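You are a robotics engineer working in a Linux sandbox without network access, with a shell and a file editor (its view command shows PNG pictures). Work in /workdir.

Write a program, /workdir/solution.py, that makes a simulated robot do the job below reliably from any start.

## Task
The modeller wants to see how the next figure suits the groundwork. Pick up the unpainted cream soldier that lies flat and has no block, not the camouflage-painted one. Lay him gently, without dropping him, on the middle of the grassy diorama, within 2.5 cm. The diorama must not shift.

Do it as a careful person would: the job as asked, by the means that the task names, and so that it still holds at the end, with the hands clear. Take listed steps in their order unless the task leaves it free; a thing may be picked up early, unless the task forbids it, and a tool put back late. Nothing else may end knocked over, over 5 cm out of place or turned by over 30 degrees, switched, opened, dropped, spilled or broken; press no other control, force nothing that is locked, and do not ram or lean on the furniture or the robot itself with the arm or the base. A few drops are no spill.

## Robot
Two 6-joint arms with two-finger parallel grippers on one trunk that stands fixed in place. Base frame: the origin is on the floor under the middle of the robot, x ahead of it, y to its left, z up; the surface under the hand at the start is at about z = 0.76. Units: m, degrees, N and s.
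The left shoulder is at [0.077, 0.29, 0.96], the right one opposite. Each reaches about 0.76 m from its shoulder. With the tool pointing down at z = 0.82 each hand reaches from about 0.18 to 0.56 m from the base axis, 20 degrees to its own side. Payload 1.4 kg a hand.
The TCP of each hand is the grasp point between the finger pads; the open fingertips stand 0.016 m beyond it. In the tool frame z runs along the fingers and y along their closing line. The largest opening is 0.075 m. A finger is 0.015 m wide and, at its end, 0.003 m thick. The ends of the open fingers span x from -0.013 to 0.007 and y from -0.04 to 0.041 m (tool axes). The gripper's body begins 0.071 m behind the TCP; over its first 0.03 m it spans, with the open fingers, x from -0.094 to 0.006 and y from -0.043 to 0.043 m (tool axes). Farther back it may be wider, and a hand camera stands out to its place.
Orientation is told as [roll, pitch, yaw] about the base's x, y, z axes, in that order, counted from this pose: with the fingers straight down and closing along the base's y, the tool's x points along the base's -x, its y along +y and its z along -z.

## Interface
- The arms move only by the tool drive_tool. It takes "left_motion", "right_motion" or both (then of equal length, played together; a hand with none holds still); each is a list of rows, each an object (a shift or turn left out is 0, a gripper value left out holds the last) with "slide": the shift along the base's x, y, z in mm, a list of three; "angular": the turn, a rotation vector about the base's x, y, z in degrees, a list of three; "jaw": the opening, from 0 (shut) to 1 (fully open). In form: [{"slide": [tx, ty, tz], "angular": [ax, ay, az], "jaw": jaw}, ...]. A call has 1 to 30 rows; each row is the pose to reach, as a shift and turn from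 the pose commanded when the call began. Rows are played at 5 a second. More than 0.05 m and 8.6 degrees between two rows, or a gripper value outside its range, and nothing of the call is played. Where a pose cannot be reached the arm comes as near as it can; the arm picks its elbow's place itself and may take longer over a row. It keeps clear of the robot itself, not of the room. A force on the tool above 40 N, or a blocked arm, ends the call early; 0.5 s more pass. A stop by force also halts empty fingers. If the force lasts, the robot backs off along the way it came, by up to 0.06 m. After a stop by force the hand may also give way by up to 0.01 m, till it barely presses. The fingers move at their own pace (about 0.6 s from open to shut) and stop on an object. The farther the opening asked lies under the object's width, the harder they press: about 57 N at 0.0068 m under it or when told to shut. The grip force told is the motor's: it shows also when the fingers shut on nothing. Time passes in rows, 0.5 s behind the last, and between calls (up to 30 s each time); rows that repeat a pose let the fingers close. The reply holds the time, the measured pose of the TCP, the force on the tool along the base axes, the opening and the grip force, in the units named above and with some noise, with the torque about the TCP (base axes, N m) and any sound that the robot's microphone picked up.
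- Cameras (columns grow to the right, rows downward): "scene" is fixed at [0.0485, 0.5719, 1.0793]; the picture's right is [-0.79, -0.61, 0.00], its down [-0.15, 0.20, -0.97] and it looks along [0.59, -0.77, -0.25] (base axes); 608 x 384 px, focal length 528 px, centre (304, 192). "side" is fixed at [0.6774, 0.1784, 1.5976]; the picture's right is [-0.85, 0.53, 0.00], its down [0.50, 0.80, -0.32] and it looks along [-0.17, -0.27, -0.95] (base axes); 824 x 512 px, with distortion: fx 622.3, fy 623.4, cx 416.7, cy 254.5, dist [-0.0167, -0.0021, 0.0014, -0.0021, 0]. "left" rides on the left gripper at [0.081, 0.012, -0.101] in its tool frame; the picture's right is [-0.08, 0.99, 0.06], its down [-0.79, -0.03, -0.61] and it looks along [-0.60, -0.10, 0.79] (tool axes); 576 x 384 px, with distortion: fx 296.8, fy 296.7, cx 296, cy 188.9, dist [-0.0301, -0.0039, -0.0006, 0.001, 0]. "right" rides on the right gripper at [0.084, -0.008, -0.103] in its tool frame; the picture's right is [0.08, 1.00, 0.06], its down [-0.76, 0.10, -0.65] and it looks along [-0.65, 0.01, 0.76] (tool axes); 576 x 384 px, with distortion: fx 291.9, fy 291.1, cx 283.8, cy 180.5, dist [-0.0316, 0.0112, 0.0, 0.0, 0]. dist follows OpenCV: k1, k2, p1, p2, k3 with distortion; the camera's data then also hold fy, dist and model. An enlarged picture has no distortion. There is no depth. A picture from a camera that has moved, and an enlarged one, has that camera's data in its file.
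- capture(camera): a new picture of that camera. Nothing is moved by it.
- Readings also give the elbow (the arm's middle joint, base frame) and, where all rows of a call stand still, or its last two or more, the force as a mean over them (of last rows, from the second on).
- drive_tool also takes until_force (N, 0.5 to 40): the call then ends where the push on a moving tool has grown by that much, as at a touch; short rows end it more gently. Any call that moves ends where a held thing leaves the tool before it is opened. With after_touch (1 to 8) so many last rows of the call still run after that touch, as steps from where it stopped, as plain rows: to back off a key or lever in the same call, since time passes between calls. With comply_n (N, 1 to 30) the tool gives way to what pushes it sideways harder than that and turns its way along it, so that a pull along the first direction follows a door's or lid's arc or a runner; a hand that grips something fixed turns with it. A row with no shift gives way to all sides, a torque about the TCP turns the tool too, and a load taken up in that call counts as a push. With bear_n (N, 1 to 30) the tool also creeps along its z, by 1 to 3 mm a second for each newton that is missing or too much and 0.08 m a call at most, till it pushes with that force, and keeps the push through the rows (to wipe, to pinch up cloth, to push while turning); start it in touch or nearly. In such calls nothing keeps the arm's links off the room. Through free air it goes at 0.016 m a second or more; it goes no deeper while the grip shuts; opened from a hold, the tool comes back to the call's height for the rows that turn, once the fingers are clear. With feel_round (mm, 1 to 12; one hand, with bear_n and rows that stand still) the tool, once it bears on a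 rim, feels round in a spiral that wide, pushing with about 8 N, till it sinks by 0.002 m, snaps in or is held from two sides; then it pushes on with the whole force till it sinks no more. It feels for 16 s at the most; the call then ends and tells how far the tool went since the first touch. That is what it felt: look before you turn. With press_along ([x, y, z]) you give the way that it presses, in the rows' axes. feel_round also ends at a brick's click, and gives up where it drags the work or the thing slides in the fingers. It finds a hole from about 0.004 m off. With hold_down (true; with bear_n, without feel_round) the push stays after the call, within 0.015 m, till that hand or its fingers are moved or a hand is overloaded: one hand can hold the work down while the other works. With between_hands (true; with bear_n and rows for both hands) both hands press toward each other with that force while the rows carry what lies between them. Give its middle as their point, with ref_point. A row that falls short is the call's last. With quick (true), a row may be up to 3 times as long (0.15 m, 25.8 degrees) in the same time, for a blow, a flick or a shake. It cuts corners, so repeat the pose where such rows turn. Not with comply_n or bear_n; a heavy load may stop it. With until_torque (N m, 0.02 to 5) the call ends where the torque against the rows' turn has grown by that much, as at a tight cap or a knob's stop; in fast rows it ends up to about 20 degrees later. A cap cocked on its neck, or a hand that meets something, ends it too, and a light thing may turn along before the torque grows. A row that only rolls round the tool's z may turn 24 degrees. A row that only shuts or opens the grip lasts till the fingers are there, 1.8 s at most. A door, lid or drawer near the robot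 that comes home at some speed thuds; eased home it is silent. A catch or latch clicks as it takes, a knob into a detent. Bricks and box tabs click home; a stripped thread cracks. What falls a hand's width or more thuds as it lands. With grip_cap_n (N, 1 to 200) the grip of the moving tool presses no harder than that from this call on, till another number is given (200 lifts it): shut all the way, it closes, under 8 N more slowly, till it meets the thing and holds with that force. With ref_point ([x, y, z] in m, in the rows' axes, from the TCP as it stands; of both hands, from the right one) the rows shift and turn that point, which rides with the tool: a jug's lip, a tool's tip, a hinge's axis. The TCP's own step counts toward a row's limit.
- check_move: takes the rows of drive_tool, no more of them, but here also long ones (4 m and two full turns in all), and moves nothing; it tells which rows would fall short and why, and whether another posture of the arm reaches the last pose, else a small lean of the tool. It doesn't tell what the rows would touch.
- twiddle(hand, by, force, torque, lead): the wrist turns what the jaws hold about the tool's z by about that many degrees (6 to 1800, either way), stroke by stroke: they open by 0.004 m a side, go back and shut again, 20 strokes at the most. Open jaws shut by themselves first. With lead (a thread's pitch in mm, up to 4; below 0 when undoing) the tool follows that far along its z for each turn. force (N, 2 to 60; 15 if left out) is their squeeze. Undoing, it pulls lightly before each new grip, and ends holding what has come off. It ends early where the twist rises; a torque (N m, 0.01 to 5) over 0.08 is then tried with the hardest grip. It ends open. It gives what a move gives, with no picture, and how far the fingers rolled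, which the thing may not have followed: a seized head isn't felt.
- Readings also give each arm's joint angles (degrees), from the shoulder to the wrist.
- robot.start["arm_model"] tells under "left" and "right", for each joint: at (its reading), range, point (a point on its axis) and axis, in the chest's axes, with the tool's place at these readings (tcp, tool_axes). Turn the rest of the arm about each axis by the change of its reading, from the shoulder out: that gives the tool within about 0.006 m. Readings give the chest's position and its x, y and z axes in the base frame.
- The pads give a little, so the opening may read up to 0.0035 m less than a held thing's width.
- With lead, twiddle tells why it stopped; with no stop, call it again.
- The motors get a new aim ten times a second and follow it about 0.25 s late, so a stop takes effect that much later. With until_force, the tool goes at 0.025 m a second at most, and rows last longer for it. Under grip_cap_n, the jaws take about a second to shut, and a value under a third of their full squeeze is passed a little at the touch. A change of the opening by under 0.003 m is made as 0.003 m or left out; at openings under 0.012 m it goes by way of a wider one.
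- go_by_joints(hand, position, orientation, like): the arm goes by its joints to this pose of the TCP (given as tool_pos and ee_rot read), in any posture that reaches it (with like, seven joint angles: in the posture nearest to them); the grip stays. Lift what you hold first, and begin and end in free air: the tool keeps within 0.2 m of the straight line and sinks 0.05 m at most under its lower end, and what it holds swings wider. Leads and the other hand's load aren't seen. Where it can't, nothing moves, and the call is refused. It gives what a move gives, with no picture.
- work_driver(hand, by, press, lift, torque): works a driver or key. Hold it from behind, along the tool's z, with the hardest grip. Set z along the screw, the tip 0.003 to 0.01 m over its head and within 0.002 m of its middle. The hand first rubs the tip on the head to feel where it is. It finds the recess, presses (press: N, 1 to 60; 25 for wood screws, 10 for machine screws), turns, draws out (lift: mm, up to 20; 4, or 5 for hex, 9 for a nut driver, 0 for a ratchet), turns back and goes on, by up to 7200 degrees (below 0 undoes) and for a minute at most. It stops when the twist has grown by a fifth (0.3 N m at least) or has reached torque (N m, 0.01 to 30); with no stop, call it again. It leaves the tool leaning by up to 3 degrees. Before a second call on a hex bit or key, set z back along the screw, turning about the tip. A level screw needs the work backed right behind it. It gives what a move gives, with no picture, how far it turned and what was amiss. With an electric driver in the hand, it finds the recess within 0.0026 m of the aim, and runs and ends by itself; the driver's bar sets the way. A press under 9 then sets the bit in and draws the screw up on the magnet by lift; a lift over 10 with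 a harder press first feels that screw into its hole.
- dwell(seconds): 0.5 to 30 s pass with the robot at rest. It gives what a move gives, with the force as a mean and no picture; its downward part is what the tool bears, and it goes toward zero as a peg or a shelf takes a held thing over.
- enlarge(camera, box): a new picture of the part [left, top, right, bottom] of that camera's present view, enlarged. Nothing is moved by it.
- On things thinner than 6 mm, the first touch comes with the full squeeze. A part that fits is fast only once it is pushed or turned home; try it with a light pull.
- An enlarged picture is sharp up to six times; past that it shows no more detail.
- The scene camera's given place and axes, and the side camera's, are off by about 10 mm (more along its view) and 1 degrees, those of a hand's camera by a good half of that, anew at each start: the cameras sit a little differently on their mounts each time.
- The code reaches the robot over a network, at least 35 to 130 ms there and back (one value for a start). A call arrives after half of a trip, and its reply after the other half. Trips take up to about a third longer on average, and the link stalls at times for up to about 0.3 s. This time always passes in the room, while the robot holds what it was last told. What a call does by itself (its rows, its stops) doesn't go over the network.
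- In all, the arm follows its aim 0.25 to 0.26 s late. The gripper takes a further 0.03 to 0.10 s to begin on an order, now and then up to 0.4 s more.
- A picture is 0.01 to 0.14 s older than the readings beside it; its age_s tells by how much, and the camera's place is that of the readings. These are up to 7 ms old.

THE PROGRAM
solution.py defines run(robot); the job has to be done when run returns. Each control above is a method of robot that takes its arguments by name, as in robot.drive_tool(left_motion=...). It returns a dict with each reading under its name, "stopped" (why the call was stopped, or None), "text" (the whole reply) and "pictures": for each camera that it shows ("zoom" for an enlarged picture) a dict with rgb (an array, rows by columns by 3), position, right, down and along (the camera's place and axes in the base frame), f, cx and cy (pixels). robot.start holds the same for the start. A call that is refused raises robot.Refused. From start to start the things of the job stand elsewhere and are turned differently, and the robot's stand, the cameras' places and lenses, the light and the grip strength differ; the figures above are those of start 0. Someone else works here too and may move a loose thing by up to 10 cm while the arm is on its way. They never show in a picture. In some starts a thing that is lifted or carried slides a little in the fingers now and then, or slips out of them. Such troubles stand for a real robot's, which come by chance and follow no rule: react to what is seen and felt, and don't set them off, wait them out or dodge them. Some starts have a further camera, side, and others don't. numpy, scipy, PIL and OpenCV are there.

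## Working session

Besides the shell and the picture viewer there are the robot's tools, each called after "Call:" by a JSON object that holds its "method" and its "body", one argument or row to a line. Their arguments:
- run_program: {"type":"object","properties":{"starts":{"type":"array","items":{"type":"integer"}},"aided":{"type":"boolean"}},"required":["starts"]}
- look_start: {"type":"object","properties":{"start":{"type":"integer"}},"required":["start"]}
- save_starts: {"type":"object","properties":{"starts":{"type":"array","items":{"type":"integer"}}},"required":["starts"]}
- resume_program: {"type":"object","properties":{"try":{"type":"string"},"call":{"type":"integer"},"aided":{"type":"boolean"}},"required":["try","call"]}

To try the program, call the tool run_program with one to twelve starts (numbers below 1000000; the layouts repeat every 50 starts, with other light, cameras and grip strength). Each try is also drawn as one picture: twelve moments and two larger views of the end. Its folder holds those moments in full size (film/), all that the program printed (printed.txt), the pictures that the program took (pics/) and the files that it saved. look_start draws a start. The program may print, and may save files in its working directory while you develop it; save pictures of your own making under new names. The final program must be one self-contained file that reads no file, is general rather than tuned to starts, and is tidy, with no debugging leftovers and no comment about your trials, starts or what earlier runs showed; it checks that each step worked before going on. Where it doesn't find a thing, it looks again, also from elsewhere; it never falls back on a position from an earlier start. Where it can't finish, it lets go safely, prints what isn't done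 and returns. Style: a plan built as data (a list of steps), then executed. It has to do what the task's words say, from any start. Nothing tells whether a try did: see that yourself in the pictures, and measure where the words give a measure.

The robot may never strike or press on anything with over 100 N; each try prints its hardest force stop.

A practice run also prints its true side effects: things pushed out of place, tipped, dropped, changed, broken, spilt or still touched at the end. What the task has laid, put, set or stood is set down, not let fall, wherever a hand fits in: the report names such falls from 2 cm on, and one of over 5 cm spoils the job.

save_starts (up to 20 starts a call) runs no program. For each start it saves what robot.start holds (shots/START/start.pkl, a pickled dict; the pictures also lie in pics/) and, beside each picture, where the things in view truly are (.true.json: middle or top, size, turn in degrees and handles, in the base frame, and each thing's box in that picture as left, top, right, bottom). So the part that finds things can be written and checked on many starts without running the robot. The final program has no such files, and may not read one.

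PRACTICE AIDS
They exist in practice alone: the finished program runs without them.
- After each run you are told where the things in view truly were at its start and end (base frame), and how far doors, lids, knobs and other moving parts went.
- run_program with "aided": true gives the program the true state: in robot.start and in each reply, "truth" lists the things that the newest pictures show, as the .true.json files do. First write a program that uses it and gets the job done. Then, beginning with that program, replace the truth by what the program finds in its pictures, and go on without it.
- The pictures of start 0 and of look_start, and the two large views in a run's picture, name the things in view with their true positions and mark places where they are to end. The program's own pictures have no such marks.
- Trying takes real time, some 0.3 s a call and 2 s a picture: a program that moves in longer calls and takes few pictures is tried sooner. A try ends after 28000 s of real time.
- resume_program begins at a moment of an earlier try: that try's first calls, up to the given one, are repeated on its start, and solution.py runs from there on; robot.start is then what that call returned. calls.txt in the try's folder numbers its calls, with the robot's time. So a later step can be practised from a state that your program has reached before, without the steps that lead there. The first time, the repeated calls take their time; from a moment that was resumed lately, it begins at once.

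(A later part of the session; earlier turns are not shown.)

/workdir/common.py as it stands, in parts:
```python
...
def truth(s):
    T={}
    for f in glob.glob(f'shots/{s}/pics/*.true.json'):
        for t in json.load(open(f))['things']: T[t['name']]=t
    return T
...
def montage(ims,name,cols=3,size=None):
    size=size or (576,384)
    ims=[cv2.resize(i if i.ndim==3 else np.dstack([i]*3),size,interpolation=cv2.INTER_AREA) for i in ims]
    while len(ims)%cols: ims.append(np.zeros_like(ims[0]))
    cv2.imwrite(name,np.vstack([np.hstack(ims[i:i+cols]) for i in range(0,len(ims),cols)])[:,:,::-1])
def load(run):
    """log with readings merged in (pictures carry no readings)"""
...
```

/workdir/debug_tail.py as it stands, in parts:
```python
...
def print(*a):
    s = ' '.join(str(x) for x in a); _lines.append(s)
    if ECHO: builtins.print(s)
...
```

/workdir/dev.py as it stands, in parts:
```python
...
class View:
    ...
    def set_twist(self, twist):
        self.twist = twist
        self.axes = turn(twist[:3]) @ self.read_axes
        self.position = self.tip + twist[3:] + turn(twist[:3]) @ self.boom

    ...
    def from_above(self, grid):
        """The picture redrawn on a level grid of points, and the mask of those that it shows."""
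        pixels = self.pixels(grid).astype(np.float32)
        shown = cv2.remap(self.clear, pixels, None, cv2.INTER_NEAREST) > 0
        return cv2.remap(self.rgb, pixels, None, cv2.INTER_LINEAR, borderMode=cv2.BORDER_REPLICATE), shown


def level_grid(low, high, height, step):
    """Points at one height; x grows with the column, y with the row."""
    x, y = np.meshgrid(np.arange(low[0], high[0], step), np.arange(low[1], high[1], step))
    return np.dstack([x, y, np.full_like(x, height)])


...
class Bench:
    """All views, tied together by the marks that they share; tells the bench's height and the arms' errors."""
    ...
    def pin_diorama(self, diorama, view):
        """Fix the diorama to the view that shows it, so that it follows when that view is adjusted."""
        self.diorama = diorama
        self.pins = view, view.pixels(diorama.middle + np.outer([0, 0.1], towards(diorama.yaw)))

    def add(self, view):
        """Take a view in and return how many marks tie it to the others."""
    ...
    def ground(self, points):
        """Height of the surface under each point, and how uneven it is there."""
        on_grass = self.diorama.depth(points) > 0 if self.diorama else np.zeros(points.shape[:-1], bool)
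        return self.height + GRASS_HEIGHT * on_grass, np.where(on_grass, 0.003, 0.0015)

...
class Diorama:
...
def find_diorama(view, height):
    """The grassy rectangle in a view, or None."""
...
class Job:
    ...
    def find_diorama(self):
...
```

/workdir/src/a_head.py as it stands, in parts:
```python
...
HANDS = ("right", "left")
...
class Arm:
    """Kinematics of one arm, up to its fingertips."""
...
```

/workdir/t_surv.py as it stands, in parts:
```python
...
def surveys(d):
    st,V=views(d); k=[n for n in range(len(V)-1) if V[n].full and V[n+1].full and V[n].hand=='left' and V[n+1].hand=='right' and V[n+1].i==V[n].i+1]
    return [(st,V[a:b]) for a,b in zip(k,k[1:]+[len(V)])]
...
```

Call:
{"method": "run_program", "body": {
  "starts": [324,327,329,334],
  "aided": true
}}

```text
start 324: the program ran to its end; ended at 272 s after 123 calls; force stops 0; side effects: none; picture: runs/012_start324/film.png
truly, at the start (base frame, m): unpainted figurine middle [0.573, -0.117, 0.762], turned -88.0 degrees; grassy diorama middle [0.554, 0.051, 0.765], turned 83.0 degrees; sand decal sheet middle [0.561, -0.21, 0.758], its own corners [[0.495, -0.154, 0.758], [0.493, -0.261, 0.758], [0.63, -0.264, 0.758], [0.632, -0.172, 0.758]], 100% lying open; green decal sheet middle [0.588, -0.223, 0.758], its own corners [[0.515, -0.157, 0.759], [0.512, -0.283, 0.759], [0.662, -0.286, 0.759], [0.664, -0.161, 0.759]], 100% lying open; blue paper towel middle [0.582, -0.074, 0.758], its own corners [[0.463, 0.205, 0.758], [0.451, -0.347, 0.758], [0.683, -0.352, 0.758], [0.723, 0.199, 0.758]], 100% lying open; camouflaged figurine middle [0.658, -0.14, 0.789], turned -131.0 degrees; red round paint brush middle [0.544, 0.277, 0.757], turned -1.0 degrees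; decal water dish middle [0.499, -0.428, 0.768], turned -73.0 degrees; green craft mat middle [0.66, -0.049, 0.756], turned -91.0 degrees; blue mop dusting brush middle [0.545, 0.302, 0.759], turned -1.0 degrees; black flat pigment brush middle [0.545, 0.327, 0.758], turned -2.0 degrees; tank crew box lid middle [0.734, -0.18, 0.866], turned to -0.0 degrees (shut 0.0, open 170.0); tank crew box middle [0.736, -0.18, 0.812], turned -106.0 degrees; rust jar lid middle [0.729, -0.092, 0.794], turned -89.0 degrees; rust pigment jar middle [0.73, -0.092, 0.774], turned -89.0 degrees; dry mud jar lid middle [0.734, -0.052, 0.794], turned -94.0 degrees
truly, at the end (base frame, m): unpainted figurine middle [0.585, -0.184, 0.763], turned -101.0 degrees; grassy diorama middle [0.554, 0.051, 0.765], turned 83.0 degrees; sand decal sheet middle [0.561, -0.21, 0.758], its own corners [[0.495, -0.154, 0.758], [0.493, -0.261, 0.758], [0.63, -0.264, 0.758], [0.632, -0.172, 0.758]], 100% lying open; decal water dish middle [0.499, -0.428, 0.768], turned -73.0 degrees; green decal sheet middle [0.588, -0.223, 0.758], its own corners [[0.515, -0.157, 0.759], [0.512, -0.283, 0.759], [0.662, -0.286, 0.759], [0.664, -0.161, 0.759]], 100% lying open; black flat pigment brush middle [0.545, 0.327, 0.758], turned -2.0 degrees; blue paper towel middle [0.582, -0.074, 0.758], its own corners [[0.463, 0.205, 0.758], [0.451, -0.347, 0.758], [0.683, -0.352, 0.758], [0.723, 0.199, 0.758]], 100% lying open; red round paint brush middle [0.544, 0.277, 0.757], turned -1.0 degrees; right turret hatch middle [0.577, 0.472, 0.823], turned to -0.0 degrees (shut 0.0, open 110.0); blue mop dusting brush middle [0.545, 0.302, 0.759], turned -1.0 degrees; yellow liner brush middle [0.543, 0.398, 0.756],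 turned -6.0 degrees; camouflaged figurine middle [0.658, -0.14, 0.789], turned -131.0 degrees; tank turret middle [0.586, 0.485, 0.811], turned to -0.0 degrees (shut 0.0, open 90.0); left turret hatch middle [0.588, 0.502, 0.823], turned to -0.0 degrees (shut 0.0, open 110.0); tank crew box lid middle [0.734, -0.18, 0.866], turned to -0.0 degrees (shut 0.0, open 170.0)
truly, parts that move: tank crew box lid turns from 0 (shut) to 170 (open) degrees: -0 at the start, -0 to -0 on the way, -0 at the end; right turret hatch turns from 0 (shut) to 110 (open) degrees: -0 at the start, -0 to -0 on the way, -0 at the end; tank turret turns from 0 (shut) to 90 (open) degrees: -0 at the start, -0 to -0 on the way, -0 at the end; left turret hatch turns from 0 (shut) to 110 (open) degrees: -0 at the start, -0 to -0 on the way, -0 at the end; water warmer switch turns from -7 (shut) to 7 (open) degrees: -7 at the start, -7 to -7 on the way, -7 at the end
Could not yet find the soldier again: the cream soldier is not to be seen from here.
Could not yet find the soldier again: the cream soldier is not to be seen from here.
Could not yet see him lie on the middle: he is 14.1 cm from the middle and has yet to be laid on it.
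Could not yet bring the fingers over him: the soldier is no longer where he was.
Could not yet find the cream soldier: the cream soldier is not to be seen from here.
Could not yet find the cream soldier: the cream soldier is not to be seen from here.
Could not yet bring the fingers over him: the soldier is no longer where he was.
Not done: survey the bench; find the diorama; find the cream soldier; choose the hand and its way; bring the f cpu 108

start 327: the program ran to its end; ended at 253 s after 127 calls; force stops 0; side effects: none; picture: runs/012_start327/film.png
truly, at the start (base frame, m): unpainted figurine middle [0.515, -0.164, 0.765], turned -94.0 degrees; grassy diorama middle [0.514, 0.032, 0.767], turned -65.0 degrees; sand decal sheet middle [0.494, -0.256, 0.76], its own corners [[0.433, -0.194, 0.76], [0.421, -0.3, 0.76], [0.558, -0.315, 0.76], [0.568, -0.224, 0.76]], 100% lying open; green decal sheet middle [0.52, -0.271, 0.76], its own corners [[0.453, -0.199, 0.761], [0.439, -0.324, 0.761], [0.587, -0.341, 0.761], [0.601, -0.216, 0.761]], 100% lying open; decal water dish middle [0.365, -0.453, 0.77], turned -140.0 degrees; blue paper towel middle [0.527, -0.122, 0.76], its own corners [[0.434, 0.166, 0.76], [0.373, -0.382, 0.76], [0.602, -0.408, 0.76], [0.693, 0.137, 0.76]], 100% lying open; camouflaged figurine middle [0.597, -0.194, 0.791], turned -136.0 degrees; tank crew box lid middle [0.669, -0.241, 0.866], turned to -0.0 degrees (shut 0.0, open 170.0); mixing cup middle [0.534, -0.461, 0.775], turned -96.0 degrees; red round paint brush middle [0.522, 0.231, 0.759], turned -6.0 degrees; green craft mat middle [0.607, -0.104, 0.758], turned -96.0 degrees; tank crew box middle [0.671, -0.242, 0.813], turned -111.0 degrees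; water warmer switch middle [0.363, -0.561, 0.778], turned to -7.0 degrees (shut -7.0, open 7.0); blue mop dusting brush middle [0.524, 0.256, 0.761], turned -6.0 degrees; rust jar lid middle [0.672, -0.153, 0.796], turned -94.0 degrees; black flat pigment brush middle [0.527, 0.281, 0.76], turned -7.0 degrees
truly, at the end (base frame, m): unpainted figurine middle [0.458, -0.214, 0.765], turned -90.0 degrees; grassy diorama middle [0.514, 0.032, 0.767], turned -65.0 degrees; blue paper towel middle [0.527, -0.122, 0.76], its own corners [[0.434, 0.166, 0.76], [0.373, -0.382, 0.76], [0.602, -0.408, 0.76], [0.693, 0.137, 0.76]], 100% lying open; sand decal sheet middle [0.494, -0.256, 0.76], its own corners [[0.433, -0.194, 0.76], [0.421, -0.3, 0.76], [0.558, -0.315, 0.76], [0.568, -0.224, 0.76]], 100% lying open; green decal sheet middle [0.52, -0.271, 0.76], its own corners [[0.453, -0.199, 0.76], [0.439, -0.324, 0.761], [0.587, -0.341, 0.761], [0.601, -0.216, 0.761]], 100% lying open; camouflaged figurine middle [0.597, -0.194, 0.791], turned -136.0 degrees; tank crew box lid middle [0.669, -0.241, 0.866], turned to -0.0 degrees (shut 0.0, open 170.0); green craft mat middle [0.607, -0.104, 0.758], turned -96.0 degrees; red round paint brush middle [0.522, 0.231, 0.759], turned -6.0 degrees; yellow liner brush middle [0.5, 0.315, 0.759], turned 1.0 degrees; black flat pigment brush middle [0.527, 0.281, 0.76], turned -7.0 degrees; blue mop dusting brush middle [0.524, 0.256, 0.761], turned -6.0 degrees; rust jar lid middle [0.672, -0.153, 0.796], turned -94.0 degrees; tank crew box middle [0.671, -0.242, 0.813], turned -111.0 degrees; dry mud jar lid middle [0.681, -0.114, 0.796], turned -99.0 degrees; rust pigment jar middle [0.674, -0.153, 0.776], turned -94.0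 degrees
truly, parts that move: tank crew box lid turns from 0 (shut) to 170 (open) degrees: -0 at the start, -0 to -0 on the way, -0 at the end; water warmer switch turns from -7 (shut) to 7 (open) degrees: -7 at the start, -7 to -7 on the way, -7 at the end
Could not yet find the soldier again: the cream soldier is not to be seen from here.
Could not yet find the soldier again: the cream soldier is not to be seen from here.
Could not yet find the soldier again: the cream soldier is not to be seen from here.
Could not yet find the soldier again: the cream soldier is not to be seen from here.
Could not yet find the soldier again: the cream soldier is not to be seen from here.
Could not yet find the soldier again: the cream soldier is not to be seen from here.
Could not yet find the soldier again: the cream soldier is not to be seen from here.
Not done: survey the result; find the diorama again; find the soldier again; see him lie on the middle. cpu 122

start 329: the program ran to its end; ended at 256 s after 119 calls; force stops 0; side effects: none; picture: runs/012_start329/film.png
truly, at the start (base frame, m): unpainted figurine middle [0.535, -0.14, 0.771], turned -87.0 degrees; grassy diorama middle [0.518, 0.099, 0.773], turned -1.0 degrees; water warmer switch middle [0.427, -0.552, 0.784], turned to -7.0 degrees (shut -7.0, open 7.0); decal water dish middle [0.399, -0.444, 0.776], turned -130.0 degrees; water warmer middle [0.476, -0.577, 0.772], turned -90.0 degrees; red round paint brush middle [0.499, 0.253, 0.765], turned 0.0 degrees; blue mop dusting brush middle [0.5, 0.278, 0.767], turned 0.0 degrees; mixing cup middle [0.537, -0.479, 0.781], turned -33.0 degrees; black flat pigment brush middle [0.55, 0.301, 0.766], turned 2.0 degrees; yellow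 liner brush middle [0.527, 0.334, 0.765], turned -2.0 degrees; square beech plinth middle [0.509, -0.721, 0.773], turned -46.0 degrees; blue paper towel middle [0.543, -0.097, 0.766], its own corners [[0.419, 0.179, 0.766], [0.417, -0.373, 0.766], [0.649, -0.374, 0.766], [0.68, 0.178, 0.766]], 100% lying open; sanding block middle [0.445, -0.832, 0.777], turned 0.0 degrees; wooden stirrer middle [0.634, -0.456, 0.763], turned -46.0 degrees; right turret hatch middle [0.563, 0.45, 0.831], turned to -0.0 degrees (shut 0.0, open 110.0); tank turret middle [0.575, 0.461, 0.82], turned to -0.0 degrees (shut 0.0, open 90.0)
truly, at the end (base frame, m): unpainted figurine middle [0.493, -0.203, 0.771], turned -69.0 degrees; grassy diorama middle [0.518, 0.099, 0.773], turned -1.0 degrees; sand decal sheet middle [0.524, -0.234, 0.766], its own corners [[0.458, -0.179, 0.766], [0.457, -0.286, 0.766], [0.594, -0.287, 0.766], [0.595, -0.195, 0.766]], 100% lying open; decal water dish middle [0.399, -0.444, 0.776], turned -130.0 degrees; green decal sheet middle [0.552, -0.246, 0.766], its own corners [[0.478, -0.182, 0.767], [0.477, -0.308, 0.767], [0.626, -0.309, 0.767], [0.627, -0.183, 0.767]], 100% lying open; red round paint brush middle [0.499, 0.253, 0.765], turned 0.0 degrees; blue mop dusting brush middle [0.5, 0.278, 0.767], turned 0.0 degrees; blue paper towel middle [0.543, -0.097, 0.766], its own corners [[0.419, 0.179, 0.766], [0.417, -0.373, 0.766], [0.649, -0.374, 0.766], [0.68, 0.178, 0.766]], 100% lying open; camouflaged figurine middle [0.62, -0.162, 0.797], turned -130.0 degrees; black flat pigment brush middle [0.55, 0.301, 0.766], turned 2.0 degrees; tank crew box lid middle [0.697, -0.201, 0.879], turned to -0.0 degrees (shut 0.0, open 170.0); yellow liner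 brush middle [0.527, 0.334, 0.765], turned -2.0 degrees; mixing cup middle [0.537, -0.479, 0.781], turned -33.0 degrees; green craft mat middle [0.621, -0.071, 0.764], turned -90.0 degrees; tank crew box middle [0.699, -0.202, 0.822], turned -105.0 degrees; white plastic offcut middle [0.66, -0.16, 0.766], turned -82.0 degrees
truly, parts that move: water warmer switch turns from -7 (shut) to 7 (open) degrees: -7 at the start, -7 to -7 on the way, -7 at the end; right turret hatch turns from 0 (shut) to 110 (open) degrees: -0 at the start, -0 to -0 on the way, -0 at the end; tank turret turns from 0 (shut) to 90 (open) degrees: -0 at the start, -0 to -0 on the way, -0 at the end; tank barrel turns from 0 (shut) to 20 (open) degrees: -0 at the start, -0 to -0 on the way, -0 at the end; tank crew box lid turns from 0 (shut) to 170 (open) degrees: -0 at the start, -0 to -0 on the way, -0 at the end; left turret hatch turns from 0 (shut) to 110 (open) degrees: -0 at the start, -0 to -0 on the way, -0 at the end
Could not yet find the soldier again: the cream soldier is not to be seen from here.
Could not yet find the soldier again: the cream soldier is not to be seen from here.
Could not yet find the soldier again: the cream soldier is not to be seen from here.
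Could not yet find the soldier again: the cream soldier is not to be seen from here.
Could not yet see him lie on the middle: he is 15.7 cm from the middle and has yet to be laid on it.
Could not yet bring the fingers over him: the soldier is no longer where he was.
Could not yet find the cream soldier: the cream soldier is not to be seen from here.
Not done: survey the bench; find the diorama; find the cream soldier; choose the hand and its way; bring the f cpu 103

start 334: the program ran to its end; ended at 257 s after 121 calls; force stops 0; side effects: none; picture: runs/012_start334/film.png
truly, at the start (base frame, m): unpainted figurine middle [0.577, -0.06, 0.777], turned -83.0 degrees; grassy diorama middle [0.548, 0.13, 0.78], turned 74.0 degrees; water warmer switch middle [0.503, -0.479, 0.79], turned to -7.0 degrees (shut -7.0, open 7.0); water warmer middle [0.554, -0.5, 0.778], turned -85.0 degrees; decal water dish middle [0.553, -0.376, 0.782], turned -71.0 degrees; sanding block middle [0.544, -0.757, 0.784], turned 5.0 degrees; red round paint brush middle [0.508, 0.329, 0.771], turned 5.0 degrees; mixing cup middle [0.648, -0.35, 0.787], turned -132.0 degrees; yellow liner brush middle [0.436, 0.414, 0.771], turned 27.0 degrees; blue mop dusting brush middle [0.507, 0.354, 0.773], turned 5.0 degrees; black flat pigment brush middle [0.516, 0.38, 0.772], turned 11.0 degrees; wooden stirrer middle [0.689, -0.364, 0.769], turned -73.0 degrees; blue paper towel middle [0.581, -0.016, 0.772], its own corners [[0.435, 0.249, 0.772], [0.479, -0.301, 0.772], [0.709, -0.283, 0.772], [0.695, 0.269, 0.772]], 100% lying open; primer spray can middle [0.62, -0.826, 0.828], turned -85.0 degrees; sand decal sheet middle [0.574, -0.154, 0.772], its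 own corners [[0.503, -0.105, 0.772], [0.511, -0.211, 0.772], [0.648, -0.201, 0.772], [0.641, -0.109, 0.772]], 100% lying open
truly, at the end (base frame, m): unpainted figurine middle [0.542, -0.113, 0.777], turned -126.0 degrees; grassy diorama middle [0.548, 0.13, 0.78], turned 74.0 degrees; sand decal sheet middle [0.574, -0.154, 0.772], its own corners [[0.503, -0.105, 0.772], [0.511, -0.211, 0.772], [0.648, -0.201, 0.772], [0.641, -0.109, 0.772]], 100% lying open; green decal sheet middle [0.602, -0.164, 0.773], its own corners [[0.523, -0.106, 0.773], [0.533, -0.232, 0.774], [0.682, -0.22, 0.773], [0.672, -0.095, 0.773]], 100% lying open; blue paper towel middle [0.581, -0.016, 0.772], its own corners [[0.435, 0.249, 0.772], [0.479, -0.301, 0.772], [0.709, -0.283, 0.772], [0.695, 0.269, 0.772]], 100% lying open; red round paint brush middle [0.508, 0.329, 0.771], turned 5.0 degrees; yellow liner brush middle [0.436, 0.414, 0.771], turned 27.0 degrees; blue mop dusting brush middle [0.507, 0.354, 0.773], turned 5.0 degrees; camouflaged figurine middle [0.664, -0.074, 0.803], turned -125.0 degrees; black flat pigment brush middle [0.516, 0.38, 0.772], turned 11.0 degrees; decal water dish middle [0.553, -0.376, 0.782], turned -71.0 degrees; tank crew box lid middle [0.743, -0.107, 0.883], turned to -0.0 degrees (shut 0.0, open 170.0); grey plastic offcut middle [0.674, -0.096, 0.772], turned -117.0 degrees; green craft mat middle [0.656, 0.016, 0.77], turned -85.0 degrees
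truly, parts that move: water warmer switch turns from -7 (shut) to 7 (open) degrees: -7 at the start, -7 to -7 on the way, -7 at the end; tank crew box lid turns from 0 (shut) to 170 (open) degrees: -0 at the start, -0 to -0 on the way, -0 at the end
Could not yet find the soldier again: the cream soldier is not to be seen from here.
Could not yet find the soldier again: the cream soldier is not to be seen from here.
Could not yet find the soldier again: the cream soldier is not to be seen from here.
Could not yet find the soldier again: the cream soldier is not to be seen from here.
Could not yet find the soldier again: the cream soldier is not to be seen from here.
Could not yet find the soldier again: the cream soldier is not to be seen from here.
Could not yet find the soldier again: the cream soldier is not to be seen from here.
Not done: survey the result; find the diorama again; find the soldier again; see him lie on the middle. cpu 118
```

```bash
cd /workdir && nproc && cat > mkset.py <<'E'
import sys
from t_surv import *
from multiprocessing import Pool
cv2.setNumThreads(1)
def one(d):
    out=[]
    try: S=surveys(d)
    except Exception as e: print(d,e); return out
    for n,(st,V) in enumerate(S):
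        if n>3 and n<len(S)-1 and len(V)<=8 and not any(v.full for v in V[2:]): continue
        B=Bench({h:Arm(st,h) for h in HANDS}); B.add(V[0]); B.add(V[1])
        D=find_diorama(V[0],B.height)
        if not D: continue
        B.pin_diorama(D,V[0]); B.add(V[2])
        for k,v in enumerate(V):
            if k>2 and v.full:
                if v.truth['unpainted figurine']['centre'][2]>B.height+.03: break
                B.add(v)
            elif k>2: v.set_twist(V[v.hand=='right'].twist)
            T=v.truth; f=T['unpainted figurine']; c=np.array(f['centre'])+(B.diorama.middle-T['grassy diorama']['centre'])*[1,1,0]; c[2]=B.ground(c)[0]
            if k==2: continue
            b=Bench(None); b.unknowns=B.unknowns.copy(); b.diorama=Diorama(B.diorama.middle,B.diorama.yaw)
            import copy; w=copy.copy(v); w.marks=w.looks=w.truth=None
            out.append(dict(run=d[5:8]+'_'+d[14:],n=n,kind='wide' if k<2 else 'close' if v.full else 'zoom',view=w,bench=b,at=c,yaw=f['yaw']+90))
    return out
if __name__=='__main__':
    with Pool(4) as p: R=sum(p.map(one,sorted(sum([glob.glob(f'runs/{a}_*') for a in sys.argv[1:]],[]))),[])
    pickle.dump(R,open('set.pkl','wb')); print(len(R))
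E
time python mkset.py 009 010 011 012 && cat > t_crop.py <<'E'
from common import *; from dev import *
R=pickle.load(open('set.pkl','rb')); ims=[]
for r in R:
    if r['run'].startswith('012') and r['n']>0 and (r['n'] in (1,3) and r['kind']=='wide' or r['kind']=='close' or r['n']<4 and r['kind']=='zoom'):
        v=r['view']; im,sh=v.from_above(level_grid(r['at']-.07,r['at']+.07,r['at'][2]+.005,.0007))
        if sh[100,100] and sh.mean()>.9:
            im=im.copy(); cv2.putText(im,f"{r['run'][4:]} {r['n']} {r['kind'][0]} {v.hand[0]}",(2,14),0,.5,(255,0,255),1); ims.append(im)
print(len(ims)); montage(ims[:40],'v/a.png',8,(190,190))
E
python t_crop.py
```

```text
2
   ties left [] surprise [0. 0. 0.] [0. 0. 0.]
   ties right [93] surprise [ 0.6  2.2 -2.7] [ 2.   0.1 -7.5]
   ties left [112, 46] surprise [ 0.2 -0.3 -0.2] [ 0.  -0.1 -0.2]
   ties right [19, 23, 71] surprise [ 1.1 -0.2 -0.6] [-5.8 10.2  4.6]
   ties right [14, 14, 67, 115] surprise [ 0.2 -0.  -0.2] [-1.6  3.9  1. ]
   ties left [] surprise [0. 0. 0.] [0. 0. 0.]
   ties right [96] surprise [ 0.5  2.  -2.2] [ 0.8  0.3 -7.2]
   ties left [131, 45] surprise [-0.1  0.3 -0.1] [-0.4 -0.4 -1.1]
   ties left [100, 77, 256] surprise [ 0.7  0.1 -0.4] [ 1.2  4.9 -2.5]
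   ties left [43, 29, 130, 178] surprise [ 0.  -0.1 -0.2] [ 1.1  0.6 -2. ]
   ties left [] surprise [0. 0. 0.] [0. 0. 0.]
   ties right [117] surprise [-1.1  0.1 -3.1] [ 8.  -8.5 -3.9]
   ties left [128, 30] surprise [ 0.9  1.7 -0.2] [-2.1  0.5 -5.5]
   ties left [102, 59, 235] surprise [ 0.6 -0.2 -0.2] [ 4.2  7.5 -1.4]
   ties left [] surprise [0. 0. 0.] [0. 0. 0.]
   ties right [91] surprise [ 0.7  2.1 -2.6] [ 1.7  0.4 -7.7]
   ties left [126, 38] surprise [-0.   0.6  0. ] [-0.6 -0.3 -1.6]
   ties left [101, 62, 255] surprise [ 0.6 -0.  -0.5] [ 2.7  6.1 -3.1]
   ties left [] surprise [0. 0. 0.] [0. 0. 0.]
   ties right [96] surprise [-1.2  1.1 -3.2] [ 4.9 -7.1 -4.8]
   ties left [116, 42] surprise [ 0.8  0.7 -0.1] [-1.1  1.5 -1.8]
   ties left [85, 55, 219] surprise [ 0.8  0.3 -0.2] [ 3.1  7.8 -4.8]
   ties left [39, 28, 123, 152] surprise [-0.1 -0.   0. ] [ 1.4  2.  -1.1]
   ties left [41, 35, 100, 152, 239] surprise [-0.1 -0.   0.1] [ 0.7  1.3 -0.6]
   ties left [41, 27, 110, 155, 227, 245] surprise [-0.   0.1  0. ] [ 0.2  1.1 -0.1]
   ties left [56, 42, 134, 212, 244, 210, 217] surprise [-0.1  0.2  0.1] [-0.6  0.2 -1.2]
   ties left [] surprise [0. 0. 0.] [0. 0. 0.]
   ties right [99] surprise [ 0.6  2.  -2.7] [ 2.3  0.2 -7.5]
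   ties left [125, 36] surprise [ 0.   0.6 -0.1] [-0.5 -0.5 -1.4]
   ties left [] surprise [0. 0. 0.] [0. 0. 0.]
   ties right [229] surprise [-1.2 -2.8  1.3] [3.7 0.4 6.5]
   ties left [369, 60] surprise [ 0.4  0.8 -0.4] [-1.2  0.7 -3.3]
   ties left [134, 181, 88] surprise [ 0.5 -0.1  0.3] [ 1.5  1.5 -5.7]
   ties left [79, 116, 33, 231] surprise [ 0.2  0.1 -0. ] [-0.8 -0.1 -1.3]
   ties left [] surprise [0. 0. 0.] [0. 0. 0.]
   ties right [220] surprise [-1.1 -2.2  1.4] [1.4 0.6 5.5]
   ties left [399, 58] surprise [ 0.4  0.4 -0.2] [-1.2  1.1 -1.5]
   ties left [] surprise [0. 0. 0.] [0. 0. 0.]
   ties right [128] surprise [-3.7  2.   1.9] [ -6.   -6.7 -12.1]
   ties left [281, 70] surprise [ 1.1  0.2 -0.4] [-0.4 -0.2 -2.6]
   ties left [83, 153, 31] surprise [-0.  -0.6 -0.2] [-0.5 -0.4  1.2]
   ties left [31, 52, 75] surprise [ 0.1  0.1 -0.4] [-2.  -2.1 -0.6]
   ties left [] surprise [0. 0. 0.] [0. 0. 0.]
   ties right [127] surprise [-4.2  0.9  1.6] [ -3.4  -7.7 -10.7]
   ties left [269, 112] surprise [ 0.7  1.  -0.5] [-1.3 -1.1 -5. ]
   ties left [] surprise [0. 0. 0.] [0. 0. 0.]
   ties right [227] surprise [-1.1  1.  -1.9] [ 1.9 -6.6 -5. ]
   ties left [327, 36] surprise [ 0.1 -0.6 -0. ] [0.8 0.2 1.2]
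   ties left [106, 102, 27] surprise [ 0.6  0.4 -0.2] [-0.1  0.2 -8.1]
   ties left [74, 75, 172] surprise [ 0.1 -0.1  0.1] [-0.1  0.3  0.2]
   ties left [] surprise [0. 0. 0.] [0. 0. 0.]
   ties right [259] surprise [-2.6 -0.4 -2.3] [  6.1 -11.5  -4.5]
   ties left [339, 63] surprise [ 0.9  0.4 -0.3] [-0.8  0.8 -2.6]
   ties left [] surprise [0. 0. 0.] [0. 0. 0.]
   ties right [225] surprise [ 0.3 -1.1 -4.1] [  9.9 -10.2   2.6]
   ties left [280, 93] surprise [ 0.9  0.8 -0.1] [-0.8  1.1 -4.1]
   ties right [81, 135, 60] surprise [0.9 0.3 0.1] [-4.   9.3 -6.6]
   ties right [65, 83, 38, 163] surprise [0.2 0.1 0. ] [-1.4  2.7 -0.4]
   ties left [] surprise [0. 0. 0.] [0. 0. 0.]
   ties right [209] surprise [ 0.6 -0.9 -3.7] [ 8.4 -8.7  2.3]
   ties left [303, 83] surprise [ 0.6  0.9 -0.1] [-0.5  0.5 -4.8]
   ties left [] surprise [0. 0. 0.] [0. 0. 0.]
   ties right [194] surprise [-2.3 -1.   0.5] [ 1.7 -6.3 -0.9]
   ties left [286, 80] surprise [ 0.6  1.6 -0.2] [-1.4  1.6 -5.8]
   ties right [60, 96, 47] surprise [ 0.1 -0.1  0.9] [-2.   0.5 -1.5]
   ties right [55, 55, 36, 113] surprise [ 0.1 -0.1  0.1] [-0.3  1.9 -1.1]
   ties left [] surprise [0. 0. 0.] [0. 0. 0.]
   ties right [213] surprise [-2.5 -0.8  0.6] [ 0.2 -5.3 -1.2]
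   ties left [285, 119] surprise [ 0.5  1.4 -0.1] [-1.2  1.8 -5.2]
   ties left [] surprise [0. 0. 0.] [0. 0. 0.]
   ties right [97] surprise [-1.1  0.8 -3. ] [  5.2 -10.   -3.2]
   ties left [120, 44] surprise [ 0.9  0.9 -0.2] [-1.   1.3 -3.1]
   ties right [18, 22, 57] surprise [ 1.4  0.1 -0.3] [-8.  12.7 -0. ]
   ties right [15, 14, 49, 108] surprise [ 0.4 -0.2  0.1] [-1.7  5.9 -0.8]
   ties right [14, 15, 46, 90, 152] surprise [0.2 0.  0. ] [-1.7  3.6  0.1]
   ties left [] surprise [0. 0. 0.] [0. 0. 0.]
   ties right [106] surprise [-1.   0.8 -3.1] [ 5.5 -7.4 -4.5]
   ties left [130, 42] surprise [ 0.7  1.  -0.3] [-1.4  0.4 -4.5]
   ties left [77, 92, 203] surprise [ 0.4  0.1 -0.1] [ 0.7  4.4 -1.6]
   ties left [50, 38, 111, 182] surprise [ 0.2 -0.   0.1] [-0.4  1.3 -1.6]
   ties left [50, 40, 123, 182, 284] surprise [0.1 0.1 0.1] [-1.   0.6 -1.3]
   ties left [] surprise [0. 0. 0.] [0. 0. 0.]
   ties right [100] surprise [-1.2  1.  -3.3] [ 5.2 -8.3 -3.4]
   ties left [134, 48] surprise [ 1.   0.8 -0.2] [-0.9  1.5 -3.3]
   ties left [65, 63, 226] surprise [0.6 0.3 0.1] [ 1.4  7.6 -2.2]
   ties left [54, 33, 122, 181] surprise [ 0.3 -0.   0.4] [ 0.9  4.3 -1. ]
   ties left [] surprise [0. 0. 0.] [0. 0. 0.]
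   ties right [112] surprise [-1.2  0.3 -3.5] [ 7.8 -8.6 -3. ]
   ties left [126, 52] surprise [ 0.7  1.2 -0.3] [-1.7  0.2 -4.9]
   ties left [] surprise [0. 0. 0.] [0. 0. 0.]
   ties right [249] surprise [-1.2 -2.6  1.2] [ 2.9 -0.1  6.8]
   ties left [377, 80] surprise [ 0.3  1.  -0.3] [-1.6  0.7 -3.5]
   ties left [132, 173, 76] surprise [ 0.6 -0.2  0.2] [-0.3 -0.1 -3.4]
   ties left [68, 105, 28, 178] surprise [ 0.1  0.2 -0.1] [-0.2  0.6 -1.4]
   ties left [] surprise [0. 0. 0.] [0. 0. 0.]
   ties right [192] surprise [-1.6 -3.3  1. ] [ 4.9 -0.8  7.2]
   ties left [360, 56] surprise [ 0.3  1.1 -0.4] [-1.7 -0.4 -4.8]
   ties left [] surprise [0. 0. 0.] [0. 0. 0.]
   ties right [112] surprise [-1.3  0.7 -3.2] [ 5.6 -6.9 -5.2]
   ties left [192, 47] surprise [ 0.8  0.3 -0.6] [-1.2  1.1 -2.6]
   ties right [47, 38, 37] surprise [ 1.2  0.2 -0.5] [-7.4 10.8  2.2]
   ties right [40, 31, 33, 115] surprise [ 0.3 -0.3  0.1] [-0.6  4.4 -0.5]
   ties left [] surprise [0. 0. 0.] [0. 0. 0.]
   ties right [109] surprise [ 0.6  2.1 -2.6] [ 2.  -2.3 -5.6]
   ties left [240, 56] surprise [-0.2  0.1 -0.2] [-0.1 -1.6 -1.1]
   ties left [83, 47, 111] surprise [ 1.  -0.   0.4] [ 0.1  7.3 -0.3]
   ties left [37, 24, 62, 111] surprise [ 0.3 -0.2  0.1] [ 0.9  3.4 -0.7]
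   ties left [] surprise [0. 0. 0.] [0. 0. 0.]
   ties right [111] surprise [-1.2  0.8 -3.3] [ 5.7 -8.7 -3.6]
   ties left [214, 39] surprise [ 0.8  0.3 -0.3] [-1.   2.4 -1.2]
   ties left [] surprise [0. 0. 0.] [0. 0. 0.]
   ties right [125] surprise [-2.6  0.3 -1.3] [ 2.1 -8.8 -5. ]
   ties left [137, 58] surprise [ 0.8  0.5 -0.3] [-0.2  1.1 -3.1]
   ties left [43, 61, 24] surprise [ 0.5 -0.6  0.4] [5.3 5.6 6.1]
   ties left [] surprise [0. 0. 0.] [0. 0. 0.]
   ties right [142] surprise [-2.4 -0.1 -1.1] [ 3.4 -8.4 -4.7]
   ties left [151, 65] surprise [ 1.   0.6 -0.2] [-0.2  1.7 -3. ]
   ties left [37, 64, 21] surprise [ 0.3 -0.1  0.1] [4.6 6.5 2.1]
   ties left [] surprise [0. 0. 0.] [0. 0. 0.]
   ties right [135] surprise [-2.5  0.6 -1. ] [ 1.3 -8.6 -6.1]
   ties left [155, 72] surprise [ 0.8  0.1 -0.3] [ 0.5  1.7 -2.2]
   ties left [50, 82, 21] surprise [ 0.1 -0.1  0.5] [2.8 4.5 3.9]
   ties left [] surprise [0. 0. 0.] [0. 0. 0.]
   ties right [129] surprise [-2.5  0.  -1.2] [ 3.1 -8.9 -4.7]
   ties left [148, 69] surprise [ 1.1  0.4 -0.3] [ 0.4  1.8 -3.1]
   ties left [52, 86, 23] surprise [0.3 0.2 0.4] [4.  7.7 2.8]
   ties left [] surprise [0. 0. 0.] [0. 0. 0.]
   ties right [132] surprise [-2.5  0.1 -1. ] [ 2.3 -8.6 -5. ]
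   ties left [167, 80] surprise [ 0.9  0.4 -0.3] [-0.   1.5 -2.9]
   ties left [51, 75, 29] surprise [ 0.2 -0.2  0.6] [3.8 5.6 4.9]
   ties left [25, 45, 69] surprise [ 0.3  0.4 -0.1] [-0.6  2.5 -0. ]
   ties left [] surprise [0. 0. 0.] [0. 0. 0.]
   ties right [137] surprise [-2.4  1.1 -0.8] [-0.2 -7.5 -7.7]
   ties left [162, 72] surprise [ 0.8  0.1 -0.2] [ 0.4  0.8 -2.1]
   ties left [] surprise [0. 0. 0.] [0. 0. 0.]
   ties right [275] surprise [-2.8 -0.7 -0.3] [ 0.5 -6.9 -1.3]
   ties left [265, 99] surprise [ 1.   0.4 -0.2] [-0.2  0.4 -3. ]
   ties right [102, 135, 49] surprise [-0.8 -0.2  0.1] [ 0.9 -2.6  0.4]
   ties right [40, 54, 36, 147] surprise [-0.2  0.1 -0.1] [ 0.5 -2.9 -1.1]
   ties right [45, 56, 39, 144, 188] surprise [-0.2  0.  -0.1] [ 0.8 -2.1 -0.5]
   ties left [] surprise [0. 0. 0.] [0. 0. 0.]
   ties right [214] surprise [-3.  -0.5 -0.6] [ 0.3 -6.5 -1.9]
   ties left [252, 101] surprise [ 0.8  0.2 -0. ] [ 0.6  1.9 -2.1]
   ties left [] surprise [0. 0. 0.] [0. 0. 0.]
   ties right [137] surprise [-1.4  1.  -0.4] [-3.9 -2.1 -2.4]
   ties left [265, 49] surprise [-0.   0.1  0.1] [-0.1 -0.2 -0.9]
   ties left [] surprise [0. 0. 0.] [0. 0. 0.]
   ties right [117] surprise [-1.6  0.2 -0.1] [-2.3 -1.5 -0.8]
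   ties left [139, 28] surprise [-0.1 -0.1  0. ] [ 0.6  0.3 -0.4]
   ties left [20, 37] surprise [0.7 1.2 0. ] [-3.9 -2.  -0.8]
   ties left [] surprise [0. 0. 0.] [0. 0. 0.]
   ties right [128] surprise [-3.1  1.2 -0.1] [-5.  -6.  -4.9]
   ties left [256, 67] surprise [ 1.1 -0.9 -0.3] [ 1.9  2.6 -0.3]
   ties right [40, 106, 53] surprise [-0.5 -0.7 -0.6] [ 1.9 -2.7  1.6]
   ties left [] surprise [0. 0. 0.] [0. 0. 0.]
   ties right [185] surprise [-3.5  0.7  2.2] [-7.7 -6.7 -6. ]
   ties left [360, 114] surprise [ 1.1 -0.6 -0.2] [1.5 1.5 1.3]
   ties right [64, 175, 39] surprise [-0.9 -0.1  0.6] [ 0.5 -4.7  2.2]
   ties right [40, 105, 33, 181] surprise [-0.5  0.1  0.4] [ 0.7 -1.9 -0.7]
   ties right [41, 105, 26, 179, 269] surprise [-0.3  0.1  0.1] [ 0.4 -3.1 -0.7]
   ties left [] surprise [0. 0. 0.] [0. 0. 0.]
   ties right [155] surprise [-3.8 -0.8  2.2] [-4.  -6.7 -4. ]
   ties left [274, 128] surprise [ 0.8  0.4 -0.2] [-0.1  0.5 -2. ]
   ties left [] surprise [0. 0. 0.] [0. 0. 0.]
   ties right [108] surprise [-1.8  0.4  2.4] [-6.3  0.5 -2.5]
   ties left [328, 112] surprise [-0.1  0.1  0.2] [ 0.  -0.1 -0.4]
   ties left [] surprise [0. 0. 0.] [0. 0. 0.]
   ties right [105] surprise [-1.8  0.2  2.3] [-7.5 -2.  -3. ]
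   ties left [214, 51] surprise [-0.3  0.  -0. ] [ 0.1 -1.  -1.4]
   ties left [] surprise [0. 0. 0.] [0. 0. 0.]
   ties right [172] surprise [-3.5  0.3  2.6] [-7.5 -5.8 -5.4]
   ties left [362, 109] surprise [ 1.1 -0.7 -0.2] [1.5 0.9 1.4]
402
14
real	2m35.310s
user	4m44.185s
sys	0m20.194s
```

View /workdir/v/a.png

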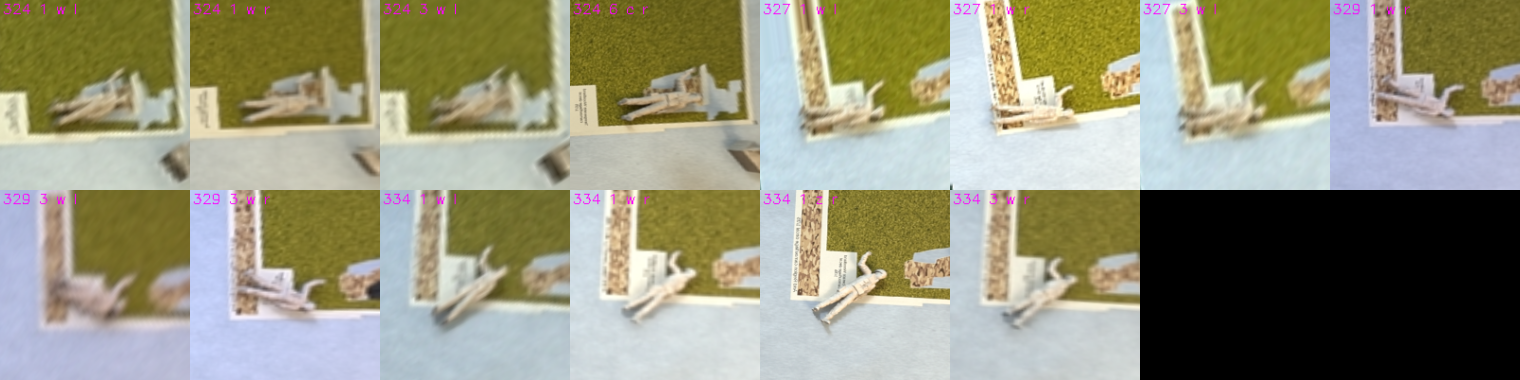

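```bash
cd /workdir && cat > mk.sh <<'E'
#!/bin/bash
cd /workdir; cat src/*.py > dev.py
if [ "$1" = final ]; then grep -v '#DBG' dev.py > solution.py; else cat dev.py debug_tail.py > solution.py; fi
echo 'def print(*a): pass
__all__ = [n for n in dir() if n != "print" and n[0] != "_"]' >> dev.py
python -c "import solution"
E
./mk.sh; python rep.py 012 | cut -c1-300
```

```text
012_start324 ['r32/0', 'r36/1', 'l28/263', 'r32/-24'] like ['0.84', '0.84', '0.84', '0.61', '0.53'] grip [('0.015', '[-2.9 -1.2  3.1]')] overs 1 t(0.3,0.7) t(0.2,0.5) release [ 0.  0. -1.] off [  31. -235.] moved {}
012_start327 ['r28/-4', 'r28/-3'] like ['0.83', '0.83', '0.82'] grip [('0.0133', '[-0.6 -0.5  3.2]')] overs 1 t(0.5,0.6) t(-0.3,0.2) release [ 0.  0. -1.] off [ -56. -246.] moved {}
012_start329 ['r36/1', 'r36/2', 'l39/-7'] like ['0.84', '0.85', '0.61'] grip [('0.0139', '[5.3 0.4 3.4]')] overs 1 t(0.2,0.9) t(-0.1,0.7) release [ 0.  0. -2.] off [ -25. -302.] moved {}
012_start334 ['l42/-2', 'l42/-5'] like ['0.85', '0.84'] grip [('0.0143', '[-1.3  0.6  1.5]')] overs 1 t(0.1,0.) t(0.1,0.) release [ 0. -1. -1.] off [  -6. -243.] moved {}
```

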